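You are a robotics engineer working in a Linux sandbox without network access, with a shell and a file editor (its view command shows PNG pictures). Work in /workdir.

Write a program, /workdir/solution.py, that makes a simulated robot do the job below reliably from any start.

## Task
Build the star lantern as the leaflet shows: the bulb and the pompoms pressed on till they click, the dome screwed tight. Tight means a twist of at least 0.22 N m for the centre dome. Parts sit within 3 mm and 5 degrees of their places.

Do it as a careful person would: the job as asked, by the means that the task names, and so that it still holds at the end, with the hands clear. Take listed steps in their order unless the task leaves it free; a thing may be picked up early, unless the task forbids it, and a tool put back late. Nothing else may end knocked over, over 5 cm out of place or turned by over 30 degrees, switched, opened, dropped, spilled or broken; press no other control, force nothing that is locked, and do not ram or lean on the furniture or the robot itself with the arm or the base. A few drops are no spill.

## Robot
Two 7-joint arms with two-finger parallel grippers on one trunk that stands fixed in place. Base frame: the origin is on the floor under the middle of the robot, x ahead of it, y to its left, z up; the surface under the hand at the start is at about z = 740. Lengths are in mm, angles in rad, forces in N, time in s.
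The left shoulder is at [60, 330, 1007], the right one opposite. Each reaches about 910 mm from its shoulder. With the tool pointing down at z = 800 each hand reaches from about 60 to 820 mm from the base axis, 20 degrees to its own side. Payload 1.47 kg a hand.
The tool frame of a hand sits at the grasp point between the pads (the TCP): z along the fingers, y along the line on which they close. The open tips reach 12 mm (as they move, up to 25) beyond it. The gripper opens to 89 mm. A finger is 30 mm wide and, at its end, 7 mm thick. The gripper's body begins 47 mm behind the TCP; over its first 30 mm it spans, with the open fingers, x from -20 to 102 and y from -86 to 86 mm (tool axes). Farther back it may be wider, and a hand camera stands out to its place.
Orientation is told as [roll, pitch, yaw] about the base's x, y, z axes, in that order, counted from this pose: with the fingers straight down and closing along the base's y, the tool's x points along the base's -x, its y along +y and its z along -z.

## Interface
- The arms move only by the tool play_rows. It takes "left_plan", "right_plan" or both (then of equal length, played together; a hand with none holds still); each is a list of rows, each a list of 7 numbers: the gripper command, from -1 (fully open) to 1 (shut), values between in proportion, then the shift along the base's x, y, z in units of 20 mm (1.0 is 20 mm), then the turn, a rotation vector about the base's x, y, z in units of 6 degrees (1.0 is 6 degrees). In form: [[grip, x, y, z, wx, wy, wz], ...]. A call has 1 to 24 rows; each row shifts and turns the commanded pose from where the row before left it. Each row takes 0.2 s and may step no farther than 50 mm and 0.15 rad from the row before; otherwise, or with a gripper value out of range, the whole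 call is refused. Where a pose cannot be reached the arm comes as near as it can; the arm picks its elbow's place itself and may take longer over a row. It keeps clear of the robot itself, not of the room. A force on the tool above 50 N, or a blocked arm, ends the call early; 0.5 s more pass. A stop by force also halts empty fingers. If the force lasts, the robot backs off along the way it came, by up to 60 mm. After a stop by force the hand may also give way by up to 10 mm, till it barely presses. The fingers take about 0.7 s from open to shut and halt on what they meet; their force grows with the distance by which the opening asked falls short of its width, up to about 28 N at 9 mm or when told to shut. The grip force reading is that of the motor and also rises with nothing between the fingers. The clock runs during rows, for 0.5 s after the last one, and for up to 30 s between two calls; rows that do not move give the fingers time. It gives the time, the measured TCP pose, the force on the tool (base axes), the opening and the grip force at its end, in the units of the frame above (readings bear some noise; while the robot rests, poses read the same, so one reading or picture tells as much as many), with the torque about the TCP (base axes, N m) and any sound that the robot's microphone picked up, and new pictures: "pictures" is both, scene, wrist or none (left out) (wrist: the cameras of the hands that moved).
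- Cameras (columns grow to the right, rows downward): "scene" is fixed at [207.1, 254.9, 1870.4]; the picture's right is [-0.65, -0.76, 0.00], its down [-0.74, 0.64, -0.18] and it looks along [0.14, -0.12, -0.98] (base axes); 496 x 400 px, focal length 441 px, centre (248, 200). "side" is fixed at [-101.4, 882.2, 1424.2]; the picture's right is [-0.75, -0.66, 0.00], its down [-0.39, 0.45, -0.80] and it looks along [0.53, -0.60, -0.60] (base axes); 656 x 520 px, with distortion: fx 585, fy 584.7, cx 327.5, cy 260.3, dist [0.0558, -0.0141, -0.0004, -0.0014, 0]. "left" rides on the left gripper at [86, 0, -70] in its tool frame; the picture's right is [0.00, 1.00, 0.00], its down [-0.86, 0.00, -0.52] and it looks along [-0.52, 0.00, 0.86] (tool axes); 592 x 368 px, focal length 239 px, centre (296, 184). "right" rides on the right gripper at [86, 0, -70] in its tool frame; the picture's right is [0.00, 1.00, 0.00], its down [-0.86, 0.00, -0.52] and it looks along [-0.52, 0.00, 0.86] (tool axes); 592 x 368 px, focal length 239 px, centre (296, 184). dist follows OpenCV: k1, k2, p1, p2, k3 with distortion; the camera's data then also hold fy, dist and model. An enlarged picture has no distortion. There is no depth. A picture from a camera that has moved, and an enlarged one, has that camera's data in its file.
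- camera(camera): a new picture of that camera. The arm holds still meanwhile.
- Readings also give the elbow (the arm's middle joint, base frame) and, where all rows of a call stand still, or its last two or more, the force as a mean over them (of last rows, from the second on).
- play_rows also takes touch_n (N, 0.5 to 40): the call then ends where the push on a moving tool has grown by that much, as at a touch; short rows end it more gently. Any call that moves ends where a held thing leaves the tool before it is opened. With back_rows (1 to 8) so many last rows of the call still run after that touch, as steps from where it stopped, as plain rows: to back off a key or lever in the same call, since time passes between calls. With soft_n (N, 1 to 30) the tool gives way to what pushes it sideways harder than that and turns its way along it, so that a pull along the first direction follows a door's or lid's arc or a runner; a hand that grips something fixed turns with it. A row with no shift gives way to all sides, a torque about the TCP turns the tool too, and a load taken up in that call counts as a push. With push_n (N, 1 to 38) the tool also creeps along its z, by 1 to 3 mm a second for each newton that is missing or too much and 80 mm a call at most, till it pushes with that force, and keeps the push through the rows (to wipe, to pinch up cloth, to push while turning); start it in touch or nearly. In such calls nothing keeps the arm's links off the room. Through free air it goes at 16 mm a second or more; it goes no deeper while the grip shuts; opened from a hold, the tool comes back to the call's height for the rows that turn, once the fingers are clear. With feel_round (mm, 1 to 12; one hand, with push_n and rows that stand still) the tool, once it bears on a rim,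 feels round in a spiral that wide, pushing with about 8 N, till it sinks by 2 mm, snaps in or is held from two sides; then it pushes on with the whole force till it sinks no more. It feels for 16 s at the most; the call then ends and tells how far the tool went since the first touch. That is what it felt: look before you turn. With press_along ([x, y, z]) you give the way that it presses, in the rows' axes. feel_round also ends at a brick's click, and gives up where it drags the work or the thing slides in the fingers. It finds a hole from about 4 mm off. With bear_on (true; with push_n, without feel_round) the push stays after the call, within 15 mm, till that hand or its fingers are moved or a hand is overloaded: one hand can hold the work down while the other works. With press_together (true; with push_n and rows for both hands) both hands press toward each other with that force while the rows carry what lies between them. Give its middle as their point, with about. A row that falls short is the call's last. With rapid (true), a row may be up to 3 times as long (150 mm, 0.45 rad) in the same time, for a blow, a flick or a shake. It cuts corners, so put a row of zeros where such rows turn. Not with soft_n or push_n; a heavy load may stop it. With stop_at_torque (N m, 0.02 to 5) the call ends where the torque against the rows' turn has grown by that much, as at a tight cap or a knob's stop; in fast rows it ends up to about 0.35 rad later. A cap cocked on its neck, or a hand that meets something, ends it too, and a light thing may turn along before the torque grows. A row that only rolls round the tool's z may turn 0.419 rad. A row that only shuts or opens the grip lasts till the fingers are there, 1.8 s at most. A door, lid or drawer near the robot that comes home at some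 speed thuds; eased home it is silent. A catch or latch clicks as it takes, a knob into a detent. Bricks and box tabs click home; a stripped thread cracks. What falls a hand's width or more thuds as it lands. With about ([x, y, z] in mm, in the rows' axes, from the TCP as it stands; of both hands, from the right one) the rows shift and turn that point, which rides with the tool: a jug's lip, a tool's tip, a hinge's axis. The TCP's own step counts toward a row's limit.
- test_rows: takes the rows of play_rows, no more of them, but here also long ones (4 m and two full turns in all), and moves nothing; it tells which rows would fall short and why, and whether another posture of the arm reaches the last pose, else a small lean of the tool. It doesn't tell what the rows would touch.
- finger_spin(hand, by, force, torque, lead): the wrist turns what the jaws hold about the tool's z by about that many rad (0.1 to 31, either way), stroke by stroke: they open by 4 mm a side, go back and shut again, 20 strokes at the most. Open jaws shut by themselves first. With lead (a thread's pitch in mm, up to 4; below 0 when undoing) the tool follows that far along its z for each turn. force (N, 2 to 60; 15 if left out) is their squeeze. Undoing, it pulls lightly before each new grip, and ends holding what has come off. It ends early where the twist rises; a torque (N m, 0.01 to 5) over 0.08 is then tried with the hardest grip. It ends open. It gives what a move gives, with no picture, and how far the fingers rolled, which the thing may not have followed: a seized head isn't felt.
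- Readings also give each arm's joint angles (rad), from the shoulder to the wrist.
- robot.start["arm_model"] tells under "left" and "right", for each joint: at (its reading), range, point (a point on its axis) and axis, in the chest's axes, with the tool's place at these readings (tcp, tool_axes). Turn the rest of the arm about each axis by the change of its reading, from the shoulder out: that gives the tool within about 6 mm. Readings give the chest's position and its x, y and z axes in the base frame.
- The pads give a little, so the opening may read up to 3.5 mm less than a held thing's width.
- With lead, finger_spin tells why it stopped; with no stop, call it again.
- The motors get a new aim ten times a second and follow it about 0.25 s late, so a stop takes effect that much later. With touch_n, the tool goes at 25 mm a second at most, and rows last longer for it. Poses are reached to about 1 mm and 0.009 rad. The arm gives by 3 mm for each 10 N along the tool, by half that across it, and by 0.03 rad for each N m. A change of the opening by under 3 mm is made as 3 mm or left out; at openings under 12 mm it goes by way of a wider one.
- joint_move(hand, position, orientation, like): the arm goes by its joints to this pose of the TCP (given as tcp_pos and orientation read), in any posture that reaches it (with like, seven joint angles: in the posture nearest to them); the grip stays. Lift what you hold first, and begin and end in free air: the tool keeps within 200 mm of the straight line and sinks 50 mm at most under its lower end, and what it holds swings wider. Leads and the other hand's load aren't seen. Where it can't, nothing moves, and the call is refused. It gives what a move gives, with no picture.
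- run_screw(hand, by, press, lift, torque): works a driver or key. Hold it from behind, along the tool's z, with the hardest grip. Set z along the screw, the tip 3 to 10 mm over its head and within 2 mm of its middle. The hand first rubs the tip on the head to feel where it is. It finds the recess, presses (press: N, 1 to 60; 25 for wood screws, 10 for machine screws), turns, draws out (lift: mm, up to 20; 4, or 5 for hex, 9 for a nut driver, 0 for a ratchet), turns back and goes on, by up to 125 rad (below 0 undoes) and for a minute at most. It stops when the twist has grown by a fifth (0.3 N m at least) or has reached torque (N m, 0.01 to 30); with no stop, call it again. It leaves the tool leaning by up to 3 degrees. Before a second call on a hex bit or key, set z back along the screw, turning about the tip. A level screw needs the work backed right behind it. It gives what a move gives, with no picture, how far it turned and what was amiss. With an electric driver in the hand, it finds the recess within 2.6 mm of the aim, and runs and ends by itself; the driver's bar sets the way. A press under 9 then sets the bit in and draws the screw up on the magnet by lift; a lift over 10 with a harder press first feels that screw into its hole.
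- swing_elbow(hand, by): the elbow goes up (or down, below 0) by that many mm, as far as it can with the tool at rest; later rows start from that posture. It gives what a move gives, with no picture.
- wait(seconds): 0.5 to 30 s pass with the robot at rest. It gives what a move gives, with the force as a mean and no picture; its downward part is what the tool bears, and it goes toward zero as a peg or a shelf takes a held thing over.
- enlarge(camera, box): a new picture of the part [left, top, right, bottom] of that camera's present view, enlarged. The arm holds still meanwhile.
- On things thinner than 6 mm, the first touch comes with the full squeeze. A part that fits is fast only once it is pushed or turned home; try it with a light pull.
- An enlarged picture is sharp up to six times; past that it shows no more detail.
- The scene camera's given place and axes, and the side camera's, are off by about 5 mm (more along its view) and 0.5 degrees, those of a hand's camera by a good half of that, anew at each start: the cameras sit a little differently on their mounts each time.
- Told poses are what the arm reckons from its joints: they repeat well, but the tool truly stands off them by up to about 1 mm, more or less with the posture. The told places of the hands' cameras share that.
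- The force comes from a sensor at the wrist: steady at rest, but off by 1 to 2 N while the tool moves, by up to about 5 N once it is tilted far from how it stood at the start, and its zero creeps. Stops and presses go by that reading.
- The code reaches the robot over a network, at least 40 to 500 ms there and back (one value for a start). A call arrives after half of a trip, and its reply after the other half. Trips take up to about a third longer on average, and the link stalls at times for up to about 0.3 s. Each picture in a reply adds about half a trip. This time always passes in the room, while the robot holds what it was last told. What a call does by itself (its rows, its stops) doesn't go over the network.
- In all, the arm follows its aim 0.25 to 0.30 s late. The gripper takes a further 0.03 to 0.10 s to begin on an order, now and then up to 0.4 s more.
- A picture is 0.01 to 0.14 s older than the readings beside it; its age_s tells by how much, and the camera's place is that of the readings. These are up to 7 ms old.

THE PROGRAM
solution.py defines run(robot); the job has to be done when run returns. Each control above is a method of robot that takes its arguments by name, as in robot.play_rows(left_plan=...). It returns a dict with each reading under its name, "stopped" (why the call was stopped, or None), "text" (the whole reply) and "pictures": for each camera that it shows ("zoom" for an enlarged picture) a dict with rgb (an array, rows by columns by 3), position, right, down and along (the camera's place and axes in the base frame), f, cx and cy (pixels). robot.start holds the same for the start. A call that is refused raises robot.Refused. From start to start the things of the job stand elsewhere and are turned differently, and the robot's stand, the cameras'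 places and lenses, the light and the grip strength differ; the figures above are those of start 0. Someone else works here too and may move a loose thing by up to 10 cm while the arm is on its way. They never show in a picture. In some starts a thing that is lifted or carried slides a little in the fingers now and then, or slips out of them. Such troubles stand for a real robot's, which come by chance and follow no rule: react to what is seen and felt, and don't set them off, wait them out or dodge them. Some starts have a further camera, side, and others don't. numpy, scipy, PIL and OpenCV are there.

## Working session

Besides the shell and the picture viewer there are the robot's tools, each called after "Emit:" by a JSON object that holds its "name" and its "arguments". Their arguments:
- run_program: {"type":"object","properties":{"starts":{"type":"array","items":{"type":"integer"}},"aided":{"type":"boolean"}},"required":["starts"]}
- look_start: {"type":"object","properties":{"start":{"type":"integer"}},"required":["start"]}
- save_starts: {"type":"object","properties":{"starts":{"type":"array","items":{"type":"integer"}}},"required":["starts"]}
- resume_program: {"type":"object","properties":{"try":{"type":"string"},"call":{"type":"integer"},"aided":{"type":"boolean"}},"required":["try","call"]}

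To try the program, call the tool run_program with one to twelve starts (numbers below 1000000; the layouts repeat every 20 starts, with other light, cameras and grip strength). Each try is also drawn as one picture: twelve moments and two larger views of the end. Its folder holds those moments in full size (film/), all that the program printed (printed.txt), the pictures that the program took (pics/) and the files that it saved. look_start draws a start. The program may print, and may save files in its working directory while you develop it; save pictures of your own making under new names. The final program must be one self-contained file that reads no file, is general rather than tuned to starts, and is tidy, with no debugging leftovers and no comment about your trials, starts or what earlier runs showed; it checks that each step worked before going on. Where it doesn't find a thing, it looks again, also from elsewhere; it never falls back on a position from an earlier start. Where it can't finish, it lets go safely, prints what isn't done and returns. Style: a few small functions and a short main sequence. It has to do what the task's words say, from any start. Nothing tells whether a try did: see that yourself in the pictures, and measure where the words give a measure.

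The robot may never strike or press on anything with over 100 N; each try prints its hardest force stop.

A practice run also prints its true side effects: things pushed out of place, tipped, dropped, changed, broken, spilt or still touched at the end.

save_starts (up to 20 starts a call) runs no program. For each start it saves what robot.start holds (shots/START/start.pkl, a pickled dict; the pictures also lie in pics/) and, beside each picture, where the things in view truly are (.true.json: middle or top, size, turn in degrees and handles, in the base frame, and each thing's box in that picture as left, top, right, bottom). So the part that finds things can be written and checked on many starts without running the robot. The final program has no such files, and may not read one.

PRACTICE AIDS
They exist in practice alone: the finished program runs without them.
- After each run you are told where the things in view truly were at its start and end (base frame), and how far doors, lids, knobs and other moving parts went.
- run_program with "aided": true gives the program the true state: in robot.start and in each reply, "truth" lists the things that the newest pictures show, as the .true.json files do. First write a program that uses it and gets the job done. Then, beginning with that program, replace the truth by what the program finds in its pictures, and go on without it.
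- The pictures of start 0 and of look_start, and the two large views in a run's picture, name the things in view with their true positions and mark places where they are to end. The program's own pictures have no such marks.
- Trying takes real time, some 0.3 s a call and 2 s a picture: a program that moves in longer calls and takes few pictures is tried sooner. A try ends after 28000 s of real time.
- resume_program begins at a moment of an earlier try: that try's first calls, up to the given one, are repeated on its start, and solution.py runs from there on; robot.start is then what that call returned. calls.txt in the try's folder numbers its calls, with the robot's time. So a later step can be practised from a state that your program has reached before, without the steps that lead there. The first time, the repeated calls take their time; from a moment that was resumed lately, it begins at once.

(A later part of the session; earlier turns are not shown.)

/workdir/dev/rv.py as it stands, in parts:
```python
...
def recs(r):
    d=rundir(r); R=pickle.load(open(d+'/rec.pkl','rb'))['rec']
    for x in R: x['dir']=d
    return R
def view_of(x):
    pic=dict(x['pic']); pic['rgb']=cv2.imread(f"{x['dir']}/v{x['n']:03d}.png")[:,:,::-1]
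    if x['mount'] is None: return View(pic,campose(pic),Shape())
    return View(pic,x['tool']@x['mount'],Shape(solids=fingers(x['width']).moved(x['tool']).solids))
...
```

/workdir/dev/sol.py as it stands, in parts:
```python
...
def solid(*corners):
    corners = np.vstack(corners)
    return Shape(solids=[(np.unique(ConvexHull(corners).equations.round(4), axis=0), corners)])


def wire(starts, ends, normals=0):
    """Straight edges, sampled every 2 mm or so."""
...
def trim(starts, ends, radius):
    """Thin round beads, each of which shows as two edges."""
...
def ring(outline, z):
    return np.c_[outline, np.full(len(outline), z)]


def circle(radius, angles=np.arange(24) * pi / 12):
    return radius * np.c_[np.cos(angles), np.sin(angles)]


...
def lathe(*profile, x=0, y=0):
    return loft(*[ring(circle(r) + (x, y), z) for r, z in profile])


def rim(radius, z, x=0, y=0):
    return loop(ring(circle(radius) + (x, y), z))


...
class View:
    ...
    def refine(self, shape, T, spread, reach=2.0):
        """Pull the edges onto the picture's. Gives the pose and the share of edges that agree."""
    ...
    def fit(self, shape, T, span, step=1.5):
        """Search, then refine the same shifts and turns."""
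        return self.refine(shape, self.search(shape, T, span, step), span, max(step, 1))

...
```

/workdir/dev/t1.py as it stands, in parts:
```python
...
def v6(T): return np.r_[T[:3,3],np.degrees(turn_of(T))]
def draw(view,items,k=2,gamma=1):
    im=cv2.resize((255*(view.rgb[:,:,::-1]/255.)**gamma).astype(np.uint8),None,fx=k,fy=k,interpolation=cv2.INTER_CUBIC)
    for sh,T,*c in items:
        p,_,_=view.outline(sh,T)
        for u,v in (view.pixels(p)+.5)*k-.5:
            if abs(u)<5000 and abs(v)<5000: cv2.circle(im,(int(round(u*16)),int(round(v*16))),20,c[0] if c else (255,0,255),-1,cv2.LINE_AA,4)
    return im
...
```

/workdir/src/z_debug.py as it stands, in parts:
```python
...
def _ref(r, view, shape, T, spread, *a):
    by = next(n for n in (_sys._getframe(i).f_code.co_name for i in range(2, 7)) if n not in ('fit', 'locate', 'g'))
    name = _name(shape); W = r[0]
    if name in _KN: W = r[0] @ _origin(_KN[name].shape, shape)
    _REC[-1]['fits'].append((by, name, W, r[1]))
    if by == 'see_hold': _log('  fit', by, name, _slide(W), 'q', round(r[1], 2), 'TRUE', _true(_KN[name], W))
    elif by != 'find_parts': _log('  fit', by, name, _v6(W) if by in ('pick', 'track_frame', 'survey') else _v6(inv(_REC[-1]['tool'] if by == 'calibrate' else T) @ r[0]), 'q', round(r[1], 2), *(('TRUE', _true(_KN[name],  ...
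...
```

```bash
cd /workdir; sed -i "s/if n not in ('fit', 'locate', 'g'))/if n not in ('fit', 'locate', 'g', '_ref'))/; s/for i in range(2, 7)/for i in range(1, 8)/" src/z_debug.py; python3 - <<'E'
import re
for r in ('015_start0','015_start7'):
    print('=====',r)
    by=None
    for l in open(f'runs/{r}/log.txt'):
        if ' picture ' in l: by=l.split()[-1]; continue
        if ' go ' in l and 'stop' not in l: continue
        if ' fit ' in l and by=='overview': continue
        if 'SURVEY' in l: continue
        if ' go ' in l: l=re.sub(r"q \[.*?\]","",l)
        print(re.sub(r' +',' ',l.rstrip()).replace('_ref',str(by))[:170])
E
```

```text
===== 015_start0
[16] PLAN bulb left [718.89 256.66 756.35] -> seat [ 0. 0. 63.35] t 36.4
[18] fit pick bulb [ 0.14 0.54 -0. -0. -0. 0. ] q 0.26
[18] SETBACK the bulb is not where it was
[29] PLAN bulb left [585.67 386.59 760.35] -> seat [ 0. 0. 63.35] t 76.3
[31] fit pick bulb [-0.27 -0.27 0. 0. 0. -0. ] q 0.36
[31] SETBACK the bulb is not where it was
[42] PLAN bulb left [443.6 437.23 760.35] -> seat [ 0. 0. 63.35] t 122.6
[44] fit pick bulb [-0.31 -0.03 -0. -0. -0. -0. ] q 0.77
[50] fit see_hold bulb [-0.62 -0.02 0.6 0. -0.54 0. ] q 0.75
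[51] fit seat frame [-0.47 0.58 -0. -0. 0. 0.24] q 0.6
[53] go l {'touch_n': 4} at [423.3 220.8 831.2] wr 288 err [-0.09 -0.28 7.04 -0.03 0.28 0.03] F [0.2, -0.3, -0.5] Tz -0.01 w 16.0 stopped in row 8 (left hand): the force 
[56] fit see_hold bulb [-0.17 -0.02 -0.01 0. 0.31 0. ] q 0.7
[57] fit seat frame [-0.86 -0.46 -0. -0. 0. 0.3 ] q 0.62
[59] go l {'touch_n': 4} at [422.7 215.9 830.9] wr 289 err [ 0.07 -0.69 8.15 0.08 -0.11 0.01] F [0.3, 0.0, -0.1] Tz 0.01 w 16.0 stopped in row 9 (left hand): the force on
[62] fit see_hold bulb [ 0.3 0.05 -0.19 0. 0.15 -0. ] q 0.73
[63] fit seat frame [ 0.26 -0.22 -0. -0. 0. -0.08] q 0.61
[65] go l {'touch_n': 4} at [422.6 222. 831. ] wr 288 err [ 0.2 0.7 9.29 -0.02 0.11 -0.08] F [0.3, 0.0, -0.3] Tz -0.01 w 16.0 stopped in row 9 (left hand): the force on t
[70] go l {'touch_n': 4} at [443.3 444.3 788.1] wr 253 err [ 0.36 -0.27 14.39 -0.19 0.11 0.07] F [0.2, 0.2, -0.2] Tz -0.01 w 16.0 stopped in row 7 (left hand): the force 
[71] SETBACK the bulb needs a new grip
[83] PLAN bulb left [443.29 441.45 760.35] -> seat [ 0. 0. 63.35] t 198.4
[85] fit pick bulb [ 0.23 -0.23 -0. -0. -0. -0. ] q 0.42
[85] SETBACK the bulb is not where it was
[87] PLAN star point left [460.17 622.47 757.57] -> seat [23.35 71.85 18.57] t 205.5
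[89] fit pick star point [-0.29 -0.66 -0. 0. -0. -0.8 ] q 0.7
[93] go l at [458.7 619.1 822. ] wr 56 err [ 0. -0.1 -10.9 0. -0.11 0. ] F [0.1, 0.2, -0.3] Tz -0.01 w 0.0 stopped in row 5 (left hand): the held thing left the tool; the
[95] SETBACK the star point slipped out
[106] PLAN star point left [455.96 629.52 757.57] -> seat [23.35 71.85 18.57] t 257.0
[108] fit pick star point [ 0.3 0.05 -0. 0. 0. 0.36] q 0.7
[115] fit see_hold star point [ 0.55 0.13 -0.53 -0. 0.05 -0.03] q 0.79
[115] fit see_hold star point [ 0.05 0.28 0.15 -0. -0. -0.49] q 0.76
[116] fit seat frame [-1.11 -1.06 -0. -0. 0. -0.6 ] q 0.63
[121] fit check frame [-0.4 0.19 -0. 0. 0. -0.03] q 0.62
[121] fit check star point [-0.76 0.03 0.62 1.65 -0.01 0.2 ] q 0.73
[121] PLAN star point left [355.18 617.71 757.57] -> seat [75.55 0. 18.57] t 285.1
[124] fit pick star point [ 0.2 0.12 -0. -0. 0. -0.79] q 0.74
[131] fit see_hold star point [ 0.43 0.11 -0.13 0. 0.4 -0.37] q 0.8
[131] fit see_hold star point [-0.11 0.2 0.23 -0. -0. -0.21] q 0.76
[132] fit seat frame [-0.84 0.26 -0. 0. 0. 0.03] q 0.55
[137] fit check frame [-0.34 0.39 -0. 0. -0. -0.03] q 0.59
[137] fit check star point [ 0. 1.13 -1.44 1.35 -1.92 -0.99] q 0.65
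[137] PLAN star point left [454.07 532.05 757.57] -> seat [-61.12 44.41 18.57] t 311.2
[140] fit pick star point [-0.49 -0.37 -0. 0. 0. 0.44] q 0.67
[147] fit see_hold star point [ 1.25 -0.12 -1.28 -0. -0.66 0.04] q 0.78
[147] fit see_hold star point [ 0.02 -0.26 -0.05 -0. -0. -0.17] q 0.78
[148] fit seat frame [-0.3 0.52 -0. -0. -0. -0.08] q 0.59
[153] fit check frame [ 1.16 0.46 -0. -0. -0. -0.03] q 0.62
[153] fit check star point [-0.51 0.33 -0.13 1.47 0.33 0.17] q 0.69
[153] PLAN star point left [353.32 530.18 757.57] -> seat [ 23.35 -71.85 18.57] t 337.6
[156] fit pick star point [ 0.35 -0.12 -0. 0. 0. -0.73] q 0.7
[163] fit see_hold star point [-0.01 0.04 -0.17 -0. 0.67 0.02] q 0.79
[163] fit see_hold star point [-0. 0. -0.19 0. 0. 0.1 ] q 0.74
[164] fit seat frame [-0.27 0.67 0. 0. -0. 0.03] q 0.63
[169] fit check frame [-0.25 0.23 -0. 0. -0. 0.11] q 0.65
[169] fit check star point [-0.19 1.3 -1.36 0.71 0.01 -0.55] q 0.75
[169] PLAN star point left [351.87 443.04 757.57] -> seat [-61.12 -44.41 18.57] t 365.1
[172] fit pick star point [ 0.42 0.35 -0. 0. 0. 0.52] q 0.72
[180] fit see_hold star point [-0.25 0.02 0.42 0. -0.48 0.25] q 0.77
[180] fit see_hold star point [ 0.07 0.13 0.03 0. -0. -0.11] q 0.76
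[181] fit seat frame [-0.38 -0.26 -0. -0. -0. -0.16] q 0.61
[186] fit check frame [-0.27 -0.18 -0. -0. -0. 0.06] q 0.6
[186] fit check star point [-0.75 0.74 -0.88 1.46 0.05 0.21] q 0.71
[186] PLAN halo disc left [558.94 586.39 751.1 ] -> seat [ 0. 0. 38.8] t 394.1
[189] fit pick halo disc [-0.17 -0.05 0. -0. 0. -0. ] q 0.82
[195] fit see_hold halo disc [ 0. -0.01 -0. 0. -0.52 0. ] q 0.88
[195] fit see_hold halo disc [-0.77 -0. 0.48 0. -0. -0. ] q 0.84
[196] fit seat frame [-0.71 -0.45 -0. -0. 0. -0.12] q 0.58
[198] go l {'touch_n': 4} at [422.4 217.2 801.5] wr 288 err [ 0.49 0.07 3.02 0.23 0.12 -0.21] F [0.2, 0.4, 0.2] Tz -0.01 w 48.8 stopped in row 18 (left hand): the force o
[201] fit check frame [ 0.01 -0.24 -0. -0. 0. 0.07] q 0.66
[201] fit check halo disc [ 0.05 -0.05 -0.25 -0.28 -0.05 -0. ] q 0.83
[201] PLAN dome left [717.13 331.95 763.5 ] -> seat [ 0. 0. 69.3] t 419.6
[204] fit pick dome [ 0.02 -0.42 -0. -0. 0. 0. ] q 0.32
[204] SETBACK the dome is not where it was
[217] PLAN dome left [559.52 455.86 767.5 ] -> seat [ 0. 0. 69.3] t 465.4
[219] fit pick dome [ 0.09 -0.48 0. 0. -0. -0. ] q 0.76
[225] fit see_hold dome [ 0.17 -0.03 0.17 0. -1.45 0. ] q 0.79
[229] go l {'touch_n': 4} at [556.9 458.4 783. ] wr 255 err [ 0.26 0.45 9.91 0.04 -0.17 -0.22] F [0.4, 0.4, -0.1] Tz -0.02 w 48.0 stopped in row 8 (left hand): the force 
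[230] SETBACK the dome needs a new grip
[241] PLAN dome left [554.49 459.46 767.5 ] -> seat [ 0. 0. 69.3] t 529.9
[243] fit pick dome [ 0.04 -0. 0. -0. -0. -0. ] q 0.79
[249] fit see_hold dome [-0.14 0.02 -0.12 0. 0.69 0. ] q 0.77
[249] fit see_hold dome [-0.04 -0.01 0.08 0. -0. -0. ] q 0.67
[250] fit seat frame [-0.11 0.03 -0. -0. 0. -0.19] q 0.53
[252] go l {'touch_n': 4} at [422.1 221.4 828.9] wr 111 err [ 0.17 0.62 9.02 0.18 -0.1 0.1 ] F [0.8, -0.1, -0.1] Tz -0.02 w 48.0 stopped in row 7 (left hand): the force o
[253] play {'push_n': 6, 'stop_at_torque': 0.07} 5 [423.2 220.9 828.5] 70.9 [-1.0, -0.2, 6.0] [-0.02, 0.16, 0.02]
[259] play {'push_n': 6, 'stop_at_torque': 0.07} 32 [423.3 220.3 824. ] 73.5 [-1.1, -0.7, 5.3] [0.06, 0.13, 0.03]
[265] play {'push_n': 6, 'stop_at_torque': 0.07} 32 [423.1 220.4 819. ] 73.4 [-1.2, -1.1, 5.6] [-0.03, 0.11, 0.03]
[270] play {'push_n': 6, 'stop_at_torque': 0.07} 32 [423.4 220.4 815.5] 160.4 [-0.5, -0.3, -0.7] [-0.15, -0.08, -0.07] stopped in row 23 (left hand): the torque grew by t
[271] play {'push_n': 15} 6 [426.7 219.6 815.4] 160.3 [-2.9, 1.0, 13.6] [0.27, 0.04, 0.05]
[272] play {'push_n': 15, 'stop_at_torque': 0.32} 22 [427.7 219. 815.1] 156.0 [0.1, 0.1, -0.5] [-0.17, 0.07, -0.07] stopped in row 11 (left hand): the torque grew by the 
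[275] fit check frame [-0.42 0.11 -0. -0. 0. -0.23] q 0.59
[275] fit check dome [-0.77 -0.78 -2.19 -0.75 -0.3 0. ] q 0.71
[275] PLAN ring arc left [583.88 -67.35 752.25] -> seat [-36.01 110.82 13.25] t 624.6
[278] fit pick ring arc [ 0.28 0.12 0. -0. -0. -0. ] q 0.51
[285] fit see_hold ring arc [-0.36 0.09 0.17 0. 0.02 -0.04] q 0.53
[285] fit see_hold ring arc [ 1.37 0.17 0.03 0. -0. 0.65] q 0.47
[286] fit seat frame [ 0.67 -0.43 -0. 0. -0. -0.07] q 0.6
[288] go l {'touch_n': 4} at [531.3 289. 795.9] wr 311 err [ 0.08 -0.02 25.77 0.16 -0.03 -0.16] F [0.3, 0.0, -0.6] Tz -0.02 w 17.9 stopped in row 11 (left hand): the forc
[291] fit see_hold ring arc [-0.74 -0.09 1.06 0. -0.53 -0.04] q 0.54
[291] fit see_hold ring arc [ 1.28 0.02 0.01 0. -0. 0.65] q 0.52
[292] fit seat frame [ 0.19 0.15 -0. 0. -0. -0.29] q 0.6
[294] go l {'touch_n': 4} at [530.4 288.2 793.8] wr 311 err [ 0.47 0.28 23.69 0.09 0.07 0.32] F [0.4, 0.4, -1.0] Tz -0.01 w 17.9 stopped in row 12 (left hand): the force 
[297] fit see_hold ring arc [-0.26 -0.11 0.71 0. -0.43 0.04] q 0.53
[297] fit see_hold ring arc [ 1.11 -0.14 0.01 0. -0. 0.55] q 0.53
[298] fit seat frame [ 0.4 -0.62 0. 0. -0. 0.56] q 0.58
[300] go l {'touch_n': 4} at [531. 289.8 792.7] wr 311 err [ 0.4 0.41 22.59 -0.33 0.25 0.08] F [0.0, -0.1, -0.6] Tz -0.02 w 17.9 stopped in row 13 (left hand): the force 
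[305] go l {'touch_n': 4} at [591.7 -72. 775.9] wr 299 err [ 0.18 0.12 11.79 -0.08 0.3 -0.06] F [0.0, 0.3, -0.4] Tz -0.01 w 17.9 stopped in row 14 (left hand): the force 
[306] SETBACK the ring arc needs a new grip
[317] PLAN ring arc left [583.49 -65.94 752.25] -> seat [ -36.01 -110.82 13.25] t 723.5
[319] fit pick ring arc [ 0.71 -0.22 0. -0. 0. 0.07] q 0.52
[326] fit see_hold ring arc [-0.68 0.22 -0.06 0. -0.72 -0.23] q 0.58
[326] fit see_hold ring arc [ 2.07 0.11 -0.07 -0. -0. 0.9 ] q 0.52
[327] fit seat frame [-0.14 0.57 -0. 0. 0. -0.1 ] q 0.57
[329] go l {'touch_n': 4} at [527.6 293.6 797.5] wr 311 err [ 0.67 0.39 27.47 0.02 0.16 -0.04] F [-0.1, 0.2, 0.1] Tz -0.02 w 17.9 stopped in row 10 (left hand): the force
[332] fit see_hold ring arc [-0.17 0.03 0.16 0. -0.13 0.04] q 0.55
[332] fit see_hold ring arc [ 1.22 0.09 -0.07 -0. -0. 0.6 ] q 0.52
[333] fit seat frame [-0.11 -0.26 -0. 0. 0. 0.04] q 0.59
[335] go l {'touch_n': 4} at [527.1 293.3 796.8] wr 311 err [-0. -0.17 26.77 0. -0. 0.06] F [-0.1, 0.0, -0.5] Tz -0.01 w 17.9 stopped in row 10 (left hand): the force on 
[338] fit see_hold ring arc [ 0.43 -0.11 0.13 0. -0.19 0.26] q 0.55
[338] fit see_hold ring arc [ 0.54 0.03 -0.11 -0. -0. 0.07] q 0.53
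[339] fit seat frame [-0.22 -0.19 -0. 0. 0. 0. ] q 0.57
[341] go l {'touch_n': 4} at [528.1 293.5 796.4] wr 311 err [ 0.33 0.44 26.41 0.09 0.07 -0.15] F [0.1, 0.5, 0.8] Tz -0.01 w 17.9 stopped in row 10 (left hand): the force 
[346] go l {'touch_n': 4} at [591.8 -71.8 772.5] wr 300 err [ 0.33 -0.01 8.51 0.11 -0.01 0.08] F [0.1, 0.2, 0.0] Tz -0.01 w 17.9 stopped in row 16 (left hand): the force 
[347] SETBACK the ring arc needs a new grip
[359] PLAN ring arc left [586.47 -64.58 752.25] -> seat [94.27 68.49 13.25] t 811.2
[362] fit pick ring arc [ 0.3 -0.26 0. -0. 0. -0.06] q 0.48
[369] fit see_hold ring arc [-0.8 -0.09 0.58 0. -0.69 -0.21] q 0.57
[369] fit see_hold ring arc [ 0.84 0.1 -0.09 -0. -0. 0.31] q 0.53
[370] fit seat frame [ 0.21 0.81 -0. -0. -0. -0.13] q 0.56
[372] go l {'touch_n': 4} at [528. 292.5 796.6] wr 311 err [ 0.06 -0.37 26.59 -0.05 0.46 0.3 ] F [-0.1, -0.1, -0.3] Tz -0.01 w 17.9 stopped in row 11 (left hand): the for
[375] fit see_hold ring arc [-0.1 0.01 0.43 0. -0.55 0.08] q 0.56
[375] fit see_hold ring arc [ 0.45 0.04 -0.15 -0. -0. 0.16] q 0.52
[376] fit seat frame [ 0.06 0.9 -0. -0. -0. 0.12] q 0.58
[378] go l {'touch_n': 4} at [527.5 292.1 796.9] wr 311 err [-0.27 -0.08 26.95 0.01 -0.21 0.04] F [0.0, 0.6, 0.2] Tz -0.01 w 17.9 stopped in row 10 (left hand): the force
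[381] fit see_hold ring arc [-0.26 -0.12 0.38 0. 0.01 -0. ] q 0.57
[381] fit see_hold ring arc [ 0.71 0.01 -0.13 -0. -0. 0.35] q 0.51
[382] fit seat frame [-0.19 0.66 -0. -0. -0. -0.11] q 0.58
[384] go l {'touch_n': 4} at [527.9 292.5 796.1] wr 311 err [ 0.22 -0.27 26.13 -0.4 0.06 0.05] F [0.1, 0.3, 0.1] Tz -0.01 w 17.9 stopped in row 11 (left hand): the force 
[389] go l {'touch_n': 4} at [592.2 -73.3 772. ] wr 299 err [ 0.16 0.35 8.03 -0.13 -0.1 -0.01] F [0.2, 0.4, -0.3] Tz 0.0 w 17.9 stopped in row 15 (left hand): the force o
[390] SETBACK the ring arc needs a new grip
[401] PLAN ring arc left [585.62 -55.21 752.25] -> seat [ -36.01 -110.82 13.25] t 901.7
[403] fit pick ring arc [-0.3 0.06 0. -0. -0. -1.07] q 0.5
[410] fit see_hold ring arc [-0.71 0.15 0.89 0. -0.33 -0.12] q 0.58
[410] fit see_hold ring arc [ 0.26 0.09 -0.12 -0. -0. 0.05] q 0.53
[411] fit seat frame [ 1.07 -0. -0. 0. 0. -0.04] q 0.58
[413] go l {'touch_n': 4} at [527.7 293.3 797.8] wr 311 err [-0.26 -0.21 27.82 -0.21 -0.01 0.13] F [-0.1, 0.3, -1.1] Tz -0.01 w 17.9 stopped in row 10 (left hand): the fo
[416] fit see_hold ring arc [-1.4 0.03 0.64 0. -0.76 -0.34] q 0.57
[416] fit see_hold ring arc [ 1.18 -0.03 -0.11 -0. -0. 0.4 ] q 0.53
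[417] fit seat frame [ 0.59 0.26 -0. 0. 0. -0.02] q 0.57
[419] go l {'touch_n': 4} at [526.8 293.6 796.5] wr 312 err [-0.22 -0.65 26.51 -0.02 -0.16 0.15] F [0.1, 0.5, 0.0] Tz -0.01 w 17.9 stopped in row 11 (left hand): the forc
[422] fit see_hold ring arc [-1.21 -0.05 1.3 0. -0.57 -0.16] q 0.56
[422] fit see_hold ring arc [ 0.37 -0.07 -0.11 -0. -0. 0. ] q 0.55
[423] fit seat frame [ 0.13 0.02 -0. 0. 0. 0.08] q 0.58
[425] go l {'touch_n': 4} at [527.5 293.2 795.3] wr 311 err [ 0.32 -0.81 25.31 0.39 0.15 -0.22] F [0.6, 0.2, 0.0] Tz 0.0 w 17.9 stopped in row 10 (left hand): the force o
[430] go l {'touch_n': 4} at [593.3 -71. 772.8] wr 300 err [-0.99 -0.22 8.81 -0.26 -0.2 -0.59] F [-0.4, 0.4, 0.6] Tz -0.04 w 17.9 stopped in row 16 (left hand): the force
[431] SETBACK the ring arc needs a new grip
[433] PLAN pompom left [755.08 362.32 752. ] -> seat [ 38.66 -118.98 33.2 ] t 958.8
[435] fit pick pompom [ 0.03 0.22 -0. -0. 0. 0. ] q 0.52
[437] go l {'touch_n': 6} at [746.8 352.1 845.9] wr 268 err [ 0.19 1.06 78.2 0.4 -0.29 0.16] F [0.3, 0.0, -0.6] Tz 0.0 w 45.1 stopped in row 4 (left hand): the force on t
[437] SETBACK the fingers met something on their way to the pompom
[452] PLAN pompom left [746.61 351.04 752. ] -> seat [ 38.66 -118.98 33.2 ] t 1010.5
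[454] fit pick pompom [-0.59 0.49 -0. -0. 0. 0. ] q 0.49
[456] go l {'touch_n': 6} at [748. 361.1 834.3] wr 267 err [ 0.23 1.07 66.6 -0.11 -0.23 -0.13] F [-0.3, 0.0, -0.1] Tz 0.0 w 45.1 stopped in row 7 (left hand): the force o
[456] SETBACK the fingers met something on their way to the pompom
[468] PLAN pompom left [747.77 360.03 752. ] -> seat [ 38.66 118.98 33.2 ] t 1052.4
[470] fit pick pompom [ 0.01 -0.01 0. -0. 0. -0. ] q 0.53
[470] SETBACK the pompom is out of reach
[482] PLAN pompom left [738.49 328.51 752. ] -> seat [ 38.66 -118.98 33.2 ] t 1097.9
[484] fit pick pompom [ 0.55 -0.48 -0. 0. -0. -0. ] q 0.51
[487] go l {'touch_n': 6} at [756.1 323.1 822.8] wr 45 err [-0.44 -0.67 55.1 -0.2 -0.36 -0.2 ] F [-1.3, -0.2, 1.0] Tz -0.01 w 45.1 stopped in row 9 (left hand): the force
[487] SETBACK the fingers met something on their way to the pompom
[490] END cpu 210 sim 1118.7
===== 015_start7
[16] PLAN bulb left [428.53 458.52 760.35] -> seat [ 0. 0. 63.35] t 37.7
[18] fit pick bulb [-0.71 0.02 0. 0. 0. -0. ] q 0.79
[24] fit see_hold bulb [-0.18 -0.03 0.23 0. -0.41 -0. ] q 0.67
[25] fit seat frame [ 0.91 -0.95 0. 0. -0. -0.11] q 0.66
[27] go l {'touch_n': 4} at [410. 235.7 831.2] wr 330 err [ 0.39 0.6 8.27 0.11 -0.05 0.02] F [0.9, 0.1, -0.4] Tz -0.01 w 15.9 stopped in row 8 (left hand): the force on t
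[30] fit see_hold bulb [-0.4 -0.03 0.56 -0. 1.34 -0. ] q 0.72
[30] fit see_hold bulb [-0.42 -0.02 0.02 0. -0. -0. ] q 0.6
[31] fit seat frame [ 0.24 0.23 -0. 0. 0. 0.06] q 0.66
[33] go l {'touch_n': 4} at [414.8 231. 826.2] wr 330 err [ 0.95 -0.24 5.18 -0.29 -0.28 0.05] F [0.1, -0.2, 0.6] Tz 0.01 w 15.9 stopped in row 11 (left hand): the force o
[34] go l {'touch_n': 12} at [415.9 230.6 826.3] wr 330 err [ 1.1 -0.4 10.1 0. -0. -0. ] F [-0.2, -0.1, 1.2] Tz 0.01 w 15.9 stopped in row 8 (left hand): the force on the
[35] HEARD snap
[35] go l {'touch_n': 20} at [415.8 230.4 824.7] wr 330 err [-0.1 -0.2 8.4 0.08 -0.08 0. ] F [0.2, -0.4, 0.1] Tz -0.01 w 15.9 stopped in row 12 (left hand): the force on 
[38] fit check frame [-0.28 -0.84 0. 0. -0. 0.07] q 0.67
[38] fit check bulb [ 0.07 -0.2 0.97 -0.06 -0.46 0. ] q 0.74
[38] PLAN star point left [414.59 635.68 757.57] -> seat [23.35 71.85 18.57] t 72.9
[41] fit pick star point [ 0.11 -0.01 -0. 0. -0. -0.47] q 0.68
[48] fit see_hold star point [-0.1 0.29 0.61 -0. 1.69 -0.45] q 0.79
[48] fit see_hold star point [-0.04 0.21 0.14 -0. -0. -0.5 ] q 0.77
[49] fit seat frame [ 0.08 -0.22 -0. -0. -0. -0.08] q 0.62
[54] fit check frame [ 0.1 0.23 0. -0. -0. 0.03] q 0.61
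[54] fit check star point [ 0.45 -0.22 1.25 0.86 -0.86 -0.24] q 0.7
[54] PLAN star point left [317. 617.31 757.57] -> seat [75.55 0. 18.57] t 103.5
[57] fit pick star point [ 0.22 -0.1 -0. 0. 0. 0.23] q 0.72
[64] fit see_hold star point [-0.24 0.23 0.33 -0. -0.9 -0.34] q 0.76
[64] fit see_hold star point [-0.05 0.17 0.12 -0. -0. -0.21] q 0.73
[65] fit seat frame [ 0.27 -0.17 -0. -0. -0. -0.1 ] q 0.64
[70] fit check frame [ 0.13 0.18 -0. -0. -0. -0.03] q 0.59
[70] fit check star point [-0.36 -0.48 1.01 0.4 1.04 0.28] q 0.67
[70] PLAN star point left [427.28 549.58 757.57] -> seat [-61.12 44.41 18.57] t 132.3
[73] fit pick star point [ 0.22 -0.17 -0. -0. 0. -0.39] q 0.66
[80] fit see_hold star point [ 0.77 -0.25 -0.92 0. 0.5 -0.38] q 0.76
[80] fit see_hold star point [ 0.3 0.07 -0.11 -0. -0. -0.22] q 0.74
[81] fit seat frame [ 0.18 0.56 0. -0. -0. 0.17] q 0.65
[86] fit check frame [ 0.09 -0.16 0. 0. -0. 0.07] q 0.62
[86] fit check star point [-0.48 0.41 0.8 0.96 0.74 0.09] q 0.68
[86] PLAN star point left [329.5 531.66 757.57] -> seat [ 23.35 -71.85 18.57] t 161.8
[89] fit pick star point [-0.19 -0.55 -0. 0. 0. -0.25] q 0.71
[96] fit see_hold star point [ 0.1 -0.04 -0.37 0. -0.31 -0.47] q 0.76
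[96] fit see_hold star point [-0.2 0.11 0.11 -0. -0. -0.08] q 0.75
[97] fit seat frame [-0.53 -0.21 0. 0. -0. 0. ] q 0.67
[102] fit check frame [-0.09 1. 0. -0. -0. -0.07] q 0.63
[102] fit check star point [-0.85 0.31 -0.35 0.37 0.38 0.17] q 0.72
[102] PLAN star point left [341.8 445.89 757.57] -> seat [-61.12 -44.41 18.57] t 194.3
[105] fit pick star point [ 0.34 -0.21 -0. 0. 0. -0.7 ] q 0.67
[113] fit see_hold star point [ 0.62 -0.09 -0.73 0. 0.07 -0.61] q 0.76
[113] fit see_hold star point [-0.11 0.1 0.04 0. 0. -0.01] q 0.76
[114] fit seat frame [-0.27 0.31 -0. 0. 0. -0.07] q 0.66
[119] fit check frame [-0.31 1.04 0. 0. -0. -0.07] q 0.64
[119] fit check star point [-1. 0.07 0.82 1.05 0.82 0.34] q 0.69
[119] PLAN halo disc left [517.96 616.6 751.1 ] -> seat [ 0. 0. 38.8] t 227.0
[122] fit pick halo disc [ 0.13 -0.43 0. -0. -0. -0. ] q 0.82
[128] fit see_hold halo disc [ 0.17 -0.01 0.07 -0. 0.15 -0. ] q 0.84
[128] fit see_hold halo disc [ 0.74 -0.02 -0.55 -0. -0. -0. ] q 0.82
[129] fit seat frame [-0.43 0.87 0. 0. -0. 0.04] q 0.67
[132] go l {'touch_n': 4} at [417.3 230.9 800.8] wr 285 err [ 0.64 -0.06 3.35 -0.29 -0.23 -0.41] F [-0.5, 0.3, -0.3] Tz 0.02 w 48.3 stopped in row 6 (left hand): the forc
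[135] fit check frame [ 0.3 0.21 -0. 0. -0. 0.04] q 0.68
[135] fit check halo disc [ 0.11 0.06 0.15 0.17 -0.28 -0. ] q 0.8
[135] PLAN dome left [537.41 492.65 767.5 ] -> seat [ 0. 0. 69.3] t 259.5
[138] fit pick dome [-0.05 0.09 0. 0. -0. -0. ] q 0.72
[144] fit see_hold dome [ 0.16 -0.02 0.01 -0. -0.77 0. ] q 0.8
[144] fit see_hold dome [ 0.35 -0.01 -0.02 -0. 0. -0. ] q 0.8
[145] fit seat frame [ 1.03 -0.28 -0. -0. 0. 0.12] q 0.63
[147] go l {'touch_n': 4} at [416.4 231.4 829. ] wr 285 err [ 0.41 0.03 9.22 0.11 -0.12 -0.39] F [-0.2, 0.7, 0.4] Tz 0.0 w 47.2 stopped in row 19 (left hand): the force o
[149] play {'push_n': 6, 'stop_at_torque': 0.07} 26 [417.9 231.9 827.3] 76.5 [1.0, 1.6, 4.6] [0.03, 0.14, 0.05]
[155] play {'push_n': 6, 'stop_at_torque': 0.07} 32 [417.6 230.7 821.7] 73.3 [-1.3, -0.5, 5.5] [0.0, 0.08, 0.03]
[161] play {'push_n': 6, 'stop_at_torque': 0.07} 32 [417.4 230.8 816.5] 73.3 [-3.1, -0.9, 6.0] [0.05, 0.08, 0.05]
[166] play {'push_n': 6, 'stop_at_torque': 0.07} 32 [416.8 231.4 813.4] 327.7 [-0.6, 0.3, -0.1] [0.02, 0.02, 0.04] stopped in row 2 (left hand): the torque grew by the am
[167] play {'push_n': 15} 6 [420.2 230.6 813.5] 327.5 [-2.9, 1.7, 15.5] [-0.07, 0.14, -0.03]
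[168] play {'push_n': 15, 'stop_at_torque': 0.32} 22 [420. 230.6 813.2] 324.6 [-0.8, 0.4, 0.3] [0.08, 0.1, 0.0] stopped in row 8 (left hand): the torque grew by the amoun
[171] fit check frame [-0.82 -0.44 0. 0. -0. 0.3 ] q 0.59
[171] fit check dome [-0.16 0. 1.42 -1.28 -0.84 -0. ] q 0.73
[171] PLAN ring arc left [537.05 -58.36 752.25] -> seat [94.27 68.49 13.25] t 358.4
[174] fit pick ring arc [ 0.65 -0.33 0. -0. 0. 0.49] q 0.47
[181] fit see_hold ring arc [ 0.83 -0.07 -0.08 0. 0.42 0.2 ] q 0.56
[186] go l {'touch_n': 4} at [546.6 -33.8 771.3] wr 317 err [ 0.25 0.63 11.07 0.1 0.12 -0.24] F [-0.8, 0.3, -0.4] Tz 0.01 w 18.4 stopped in row 14 (left hand): the force 
[187] SETBACK the ring arc needs a new grip
[198] PLAN ring arc left [540.45 -35.58 752.25] -> seat [-36.01 110.82 13.25] t 434.1
[200] fit pick ring arc [ 0.19 0.14 0. -0. 0. 0.29] q 0.47
[207] fit see_hold ring arc [ 0.97 -0.21 -0.51 -0. -0.04 0.29] q 0.55
[207] fit see_hold ring arc [-0.45 0.12 -0.09 -0. -0. -0.03] q 0.54
[212] go l {'touch_n': 4} at [538.7 -6.1 779. ] wr 328 err [ 0.32 -0.24 14.99 -0.05 0.11 0.13] F [-0.8, 0.5, 0.3] Tz 0.01 w 18.1 stopped in row 11 (left hand): the force 
[213] SETBACK the ring arc needs a new grip
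[224] PLAN ring arc left [539.59 -36.85 752.25] -> seat [ 94.27 -68.49 13.25] t 516.2
[226] fit pick ring arc [ 0.41 -0.38 0. -0. 0. 0.56] q 0.41
[226] SETBACK the ring arc is not where it was
[238] PLAN ring arc left [532.12 -7.28 752.25] -> seat [ 94.27 -68.49 13.25] t 563.5
[241] fit pick ring arc [-0.38 0.05 0. -0. 0. -0.32] q 0.39
[241] SETBACK the ring arc is not where it was
[243] PLAN pompom left [716.62 384.64 752. ] -> seat [125.1 0. 33.2] t 574.8
[245] fit pick pompom [-0.25 -0.39 -0. -0. -0. 0. ] q 0.54
[247] go l {'touch_n': 6} at [709.7 384.7 843.7] wr 265 err [ 0.08 -1.55 76. -0. -0.29 -0.07] F [-1.1, 0.1, -0.1] Tz 0.0 w 44.3 stopped in row 5 (left hand): the force on
[247] SETBACK the fingers met something on their way to the pompom
[258] PLAN pompom left [709.62 386.25 752. ] -> seat [125.1 0. 33.2] t 618.5
[260] fit pick pompom [ 0.21 0.18 -0. -0. 0. 0. ] q 0.47
[262] go l {'touch_n': 6} at [717.7 380. 848.7] wr 265 err [ 0.12 0.32 81. 0.29 -0.17 -0.41] F [-1.3, 0.2, 0.1] Tz 0.0 w 44.8 stopped in row 4 (left hand): the force on t
[262] SETBACK the fingers met something on their way to the pompom
[275] PLAN pompom left [717.58 379.68 752. ] -> seat [125.1 0. 33.2] t 671.6
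[277] fit pick pompom [-0.17 -0.1 -0. -0. 0. -0. ] q 0.53
[279] go l {'touch_n': 6} at [725.5 387.1 846.3] wr 265 err [-0.4 -0.48 78.6 -0.4 0.23 -0.01] F [-1.2, 0.2, -0.2] Tz 0.01 w 45.1 stopped in row 4 (left hand): the force o
[279] SETBACK the fingers met something on their way to the pompom
[290] PLAN pompom left [725.9 387.58 752. ] -> seat [-101.21 73.53 33.2 ] t 716.6
[292] fit pick pompom [ 0.08 0.46 -0. -0. -0. -0. ] q 0.52
[294] go l {'touch_n': 6} at [741.4 395.4 851.9] wr 84 err [-0.33 0.62 84.2 -0.11 -0.4 -0.1 ] F [-1.7, 0.1, -0.1] Tz 0.01 w 45.1 stopped in row 3 (left hand): the force o
[294] SETBACK the fingers met something on their way to the pompom
[298] END cpu 117 sim 731.5
```

```bash
cd /workdir/dev; python3 rv.py 015_start0 50 56 278 285 44 225
```

```text
(no output)
```

View /workdir/tmp/m.png

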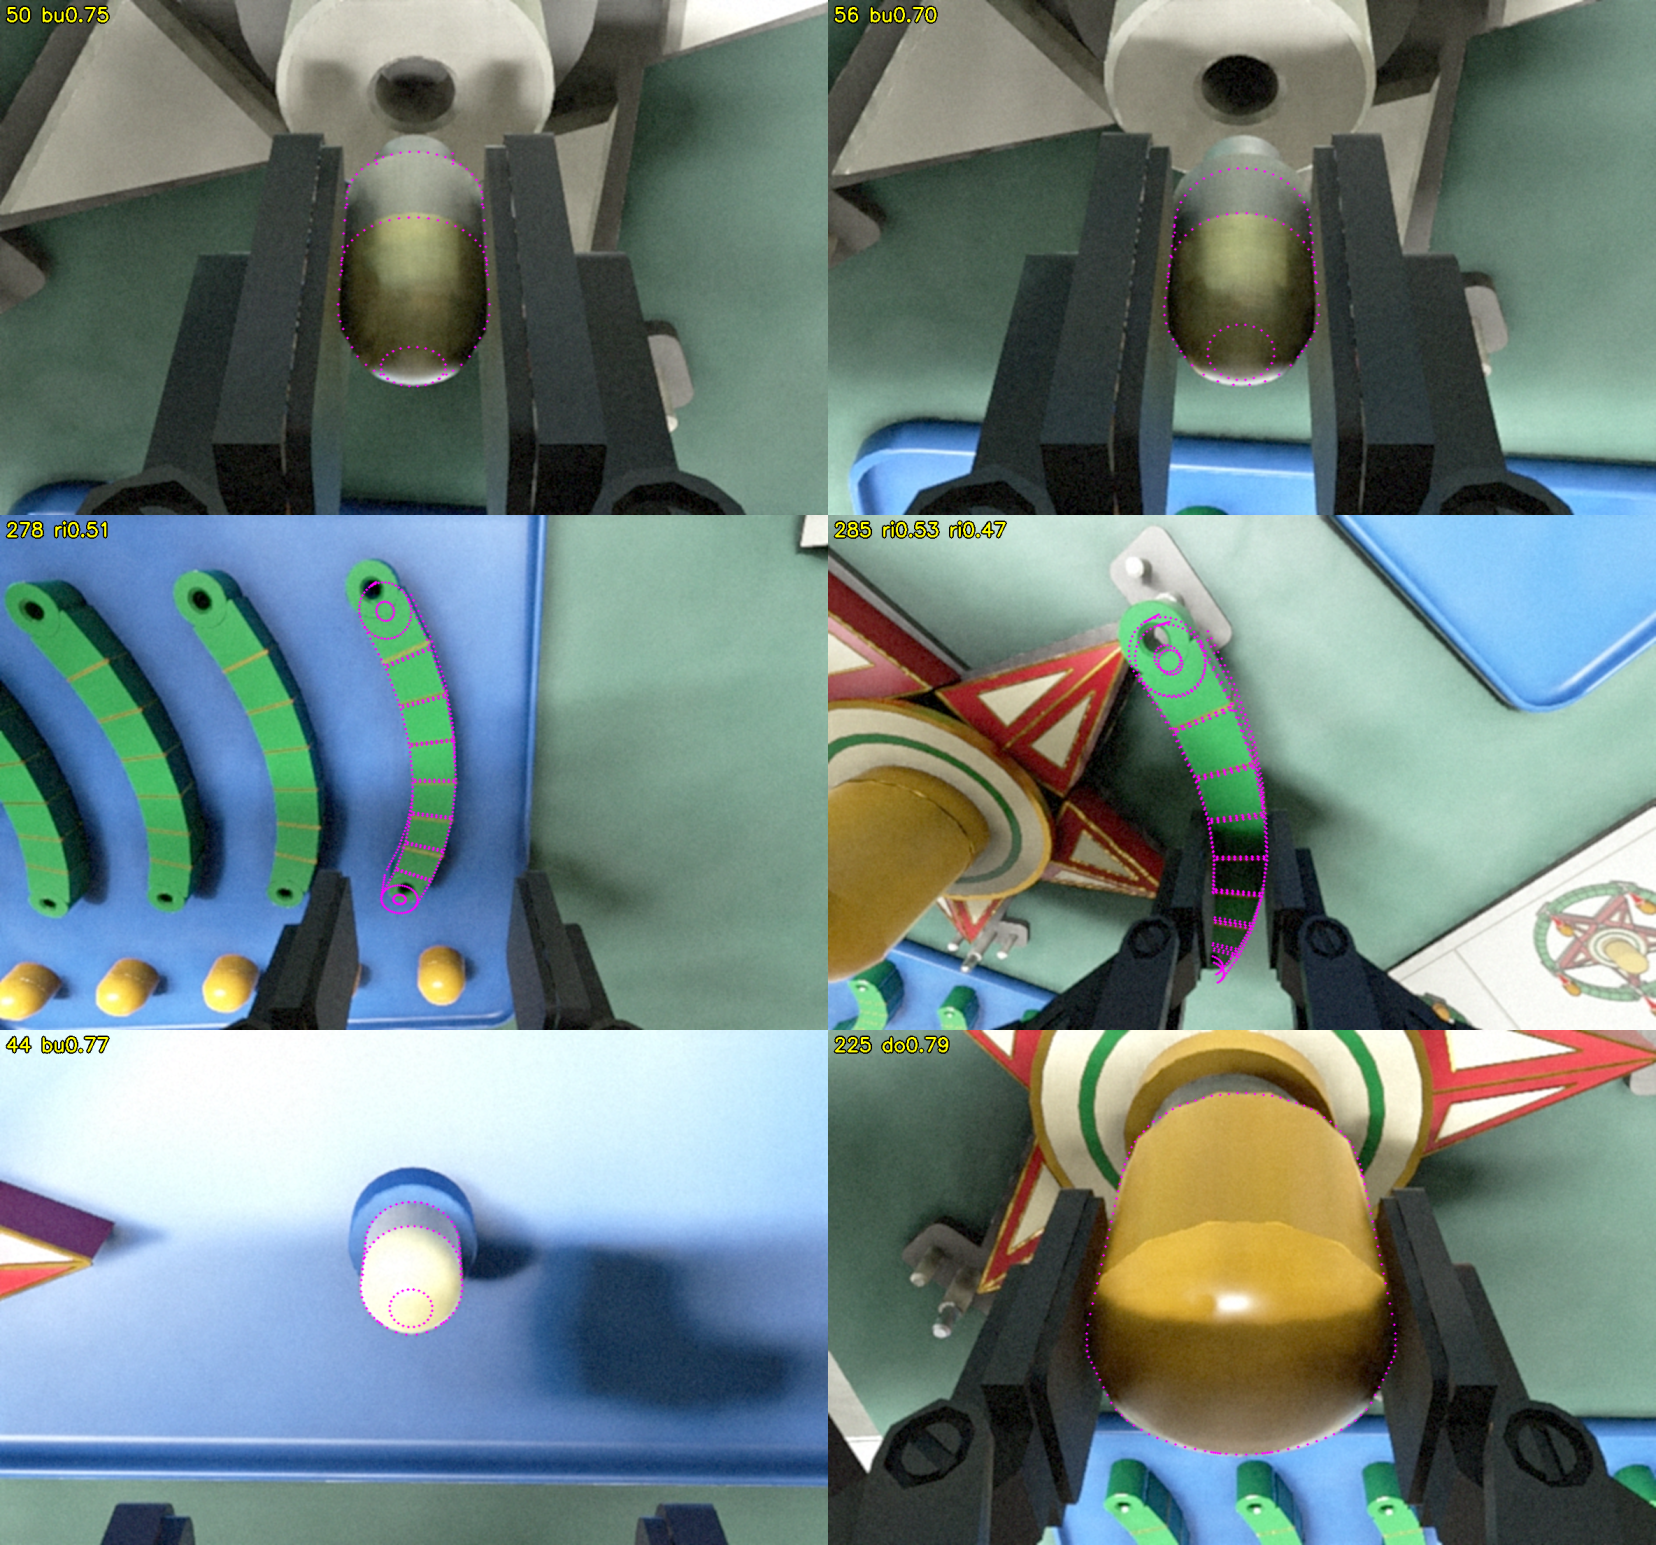

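```bash
cd /workdir/dev; cat > t4.py <<'E'
from rv import *
def arc(d=0.1284,n=6,ri=116.7,ro=133.7,h=16.1,e=8.5,eh=16.1,hy=61.5,hr=2.9,tr=.4,cx=109.1):
    angles=np.linspace(-0.5135,0.5135,9)
    sides=np.array([ring(circle(r,angles)-(cx,0),z) for r in (ri,ro) for z in (0,h)])
    pieces=[solid(*sides[:,k:k+2]) for k in range(8)]
    eyes=[lathe((e,0),(e,eh),y=y)+rim(hr,eh,y=y) for y in (hy,-hy)]
    a=(np.arange(n)-(n-1)/2)*d
    b=[ring(circle(r,a)-(cx,0),h) for r in (ri,ro)]
    return sum(pieces+eyes,wire(sides[:,:-1],sides[:,1:])+trim(*b,tr))
R={x['n']:x for x in recs('015_start0')}; R7={x['n']:x for x in recs('015_start7')}
xs=[R[278],R[319],R[403],R7[174],R7[200]]; V=[view_of(x) for x in xs]
sh=arc(); Ts=[]
for x,v in zip(xs,V):
    T,q=v.fit(sh,x['fits'][0][2],(10,10,0,0,0,.12),1); Ts.append(T); print(v6(T),q)
def sc(p,Ts):
    sh=arc(**p); o=[v.refine(sh,T,(1,1,0,0,0,.02),.6) for v,T in zip(V,Ts)]; return np.mean([q for T,q in o]),[T for T,q in o]
p=dict(d=.1284,ri=116.7,ro=133.7,h=16.1,e=8.5,eh=16.1,hy=61.5,hr=2.9,tr=.4)
best,Ts=sc(p,Ts)
for st in (1,.5,.25):
    for k in p:
        for d in (1,-1):
            for _ in range(4):
                q=dict(p); q[k]+=d*st*{'d':.004,'tr':.15}.get(k,.6); s,T2=sc(q,Ts)
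                if s>best: best,p,Ts=s,q,T2
                else: break
    print(round(best,3),{k:round(v,3) for k,v in p.items()})
print([v6(T) for T in Ts])
a=draw(V[0],[(arc(**p),Ts[0])],k=4)[0:900,1000:1700]; b=draw(V[0],[],k=4)[0:900,1000:1700]
cv2.imwrite('../tmp/m.png',np.hstack([a,b]))
E
python3 t4.py
```

```text
[576.93 -59.36 744.    -0.    -0.    -4.53] 0.6115523099857227
[576.46 -62.91 744.     0.     0.    -3.81] 0.6150244309446596
[579.06 -63.1  744.    -0.     0.    -4.1 ] 0.6049932753560687
[531.73 -55.88 744.    -0.    -0.    -1.1 ] 0.5893306474941702
[532.44 -44.37 744.    -0.     0.     6.12] 0.5872204580528877
0.67 {'d': 0.132, 'ri': 116.7, 'ro': 133.7, 'h': 16.7, 'e': 8.5, 'eh': 16.1, 'hy': 61.5, 'hr': 2.9, 'tr': 0.1}
0.723 {'d': 0.136, 'ri': 116.7, 'ro': 133.7, 'h': 16.7, 'e': 8.5, 'eh': 15.8, 'hy': 61.5, 'hr': 3.2, 'tr': 0.025}
0.736 {'d': 0.135, 'ri': 116.7, 'ro': 133.85, 'h': 16.55, 'e': 8.35, 'eh': 15.8, 'hy': 61.65, 'hr': 3.05, 'tr': 0.025}
[array([576.78, -60.25, 744.  ,   0.  ,   0.  ,  -4.91]), array([576.31, -63.84, 744.  ,   0.  ,   0.  ,  -4.27]), array([578.88, -63.99, 744.  ,  -0.  ,  -0.  ,  -4.51]), array([531.67, -55.07, 744.  ,   0.  ,   0.  ,  -0.77]), array([532.28, -43.48, 744.  ,  -0.  ,   0.  ,   6.49])]
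```

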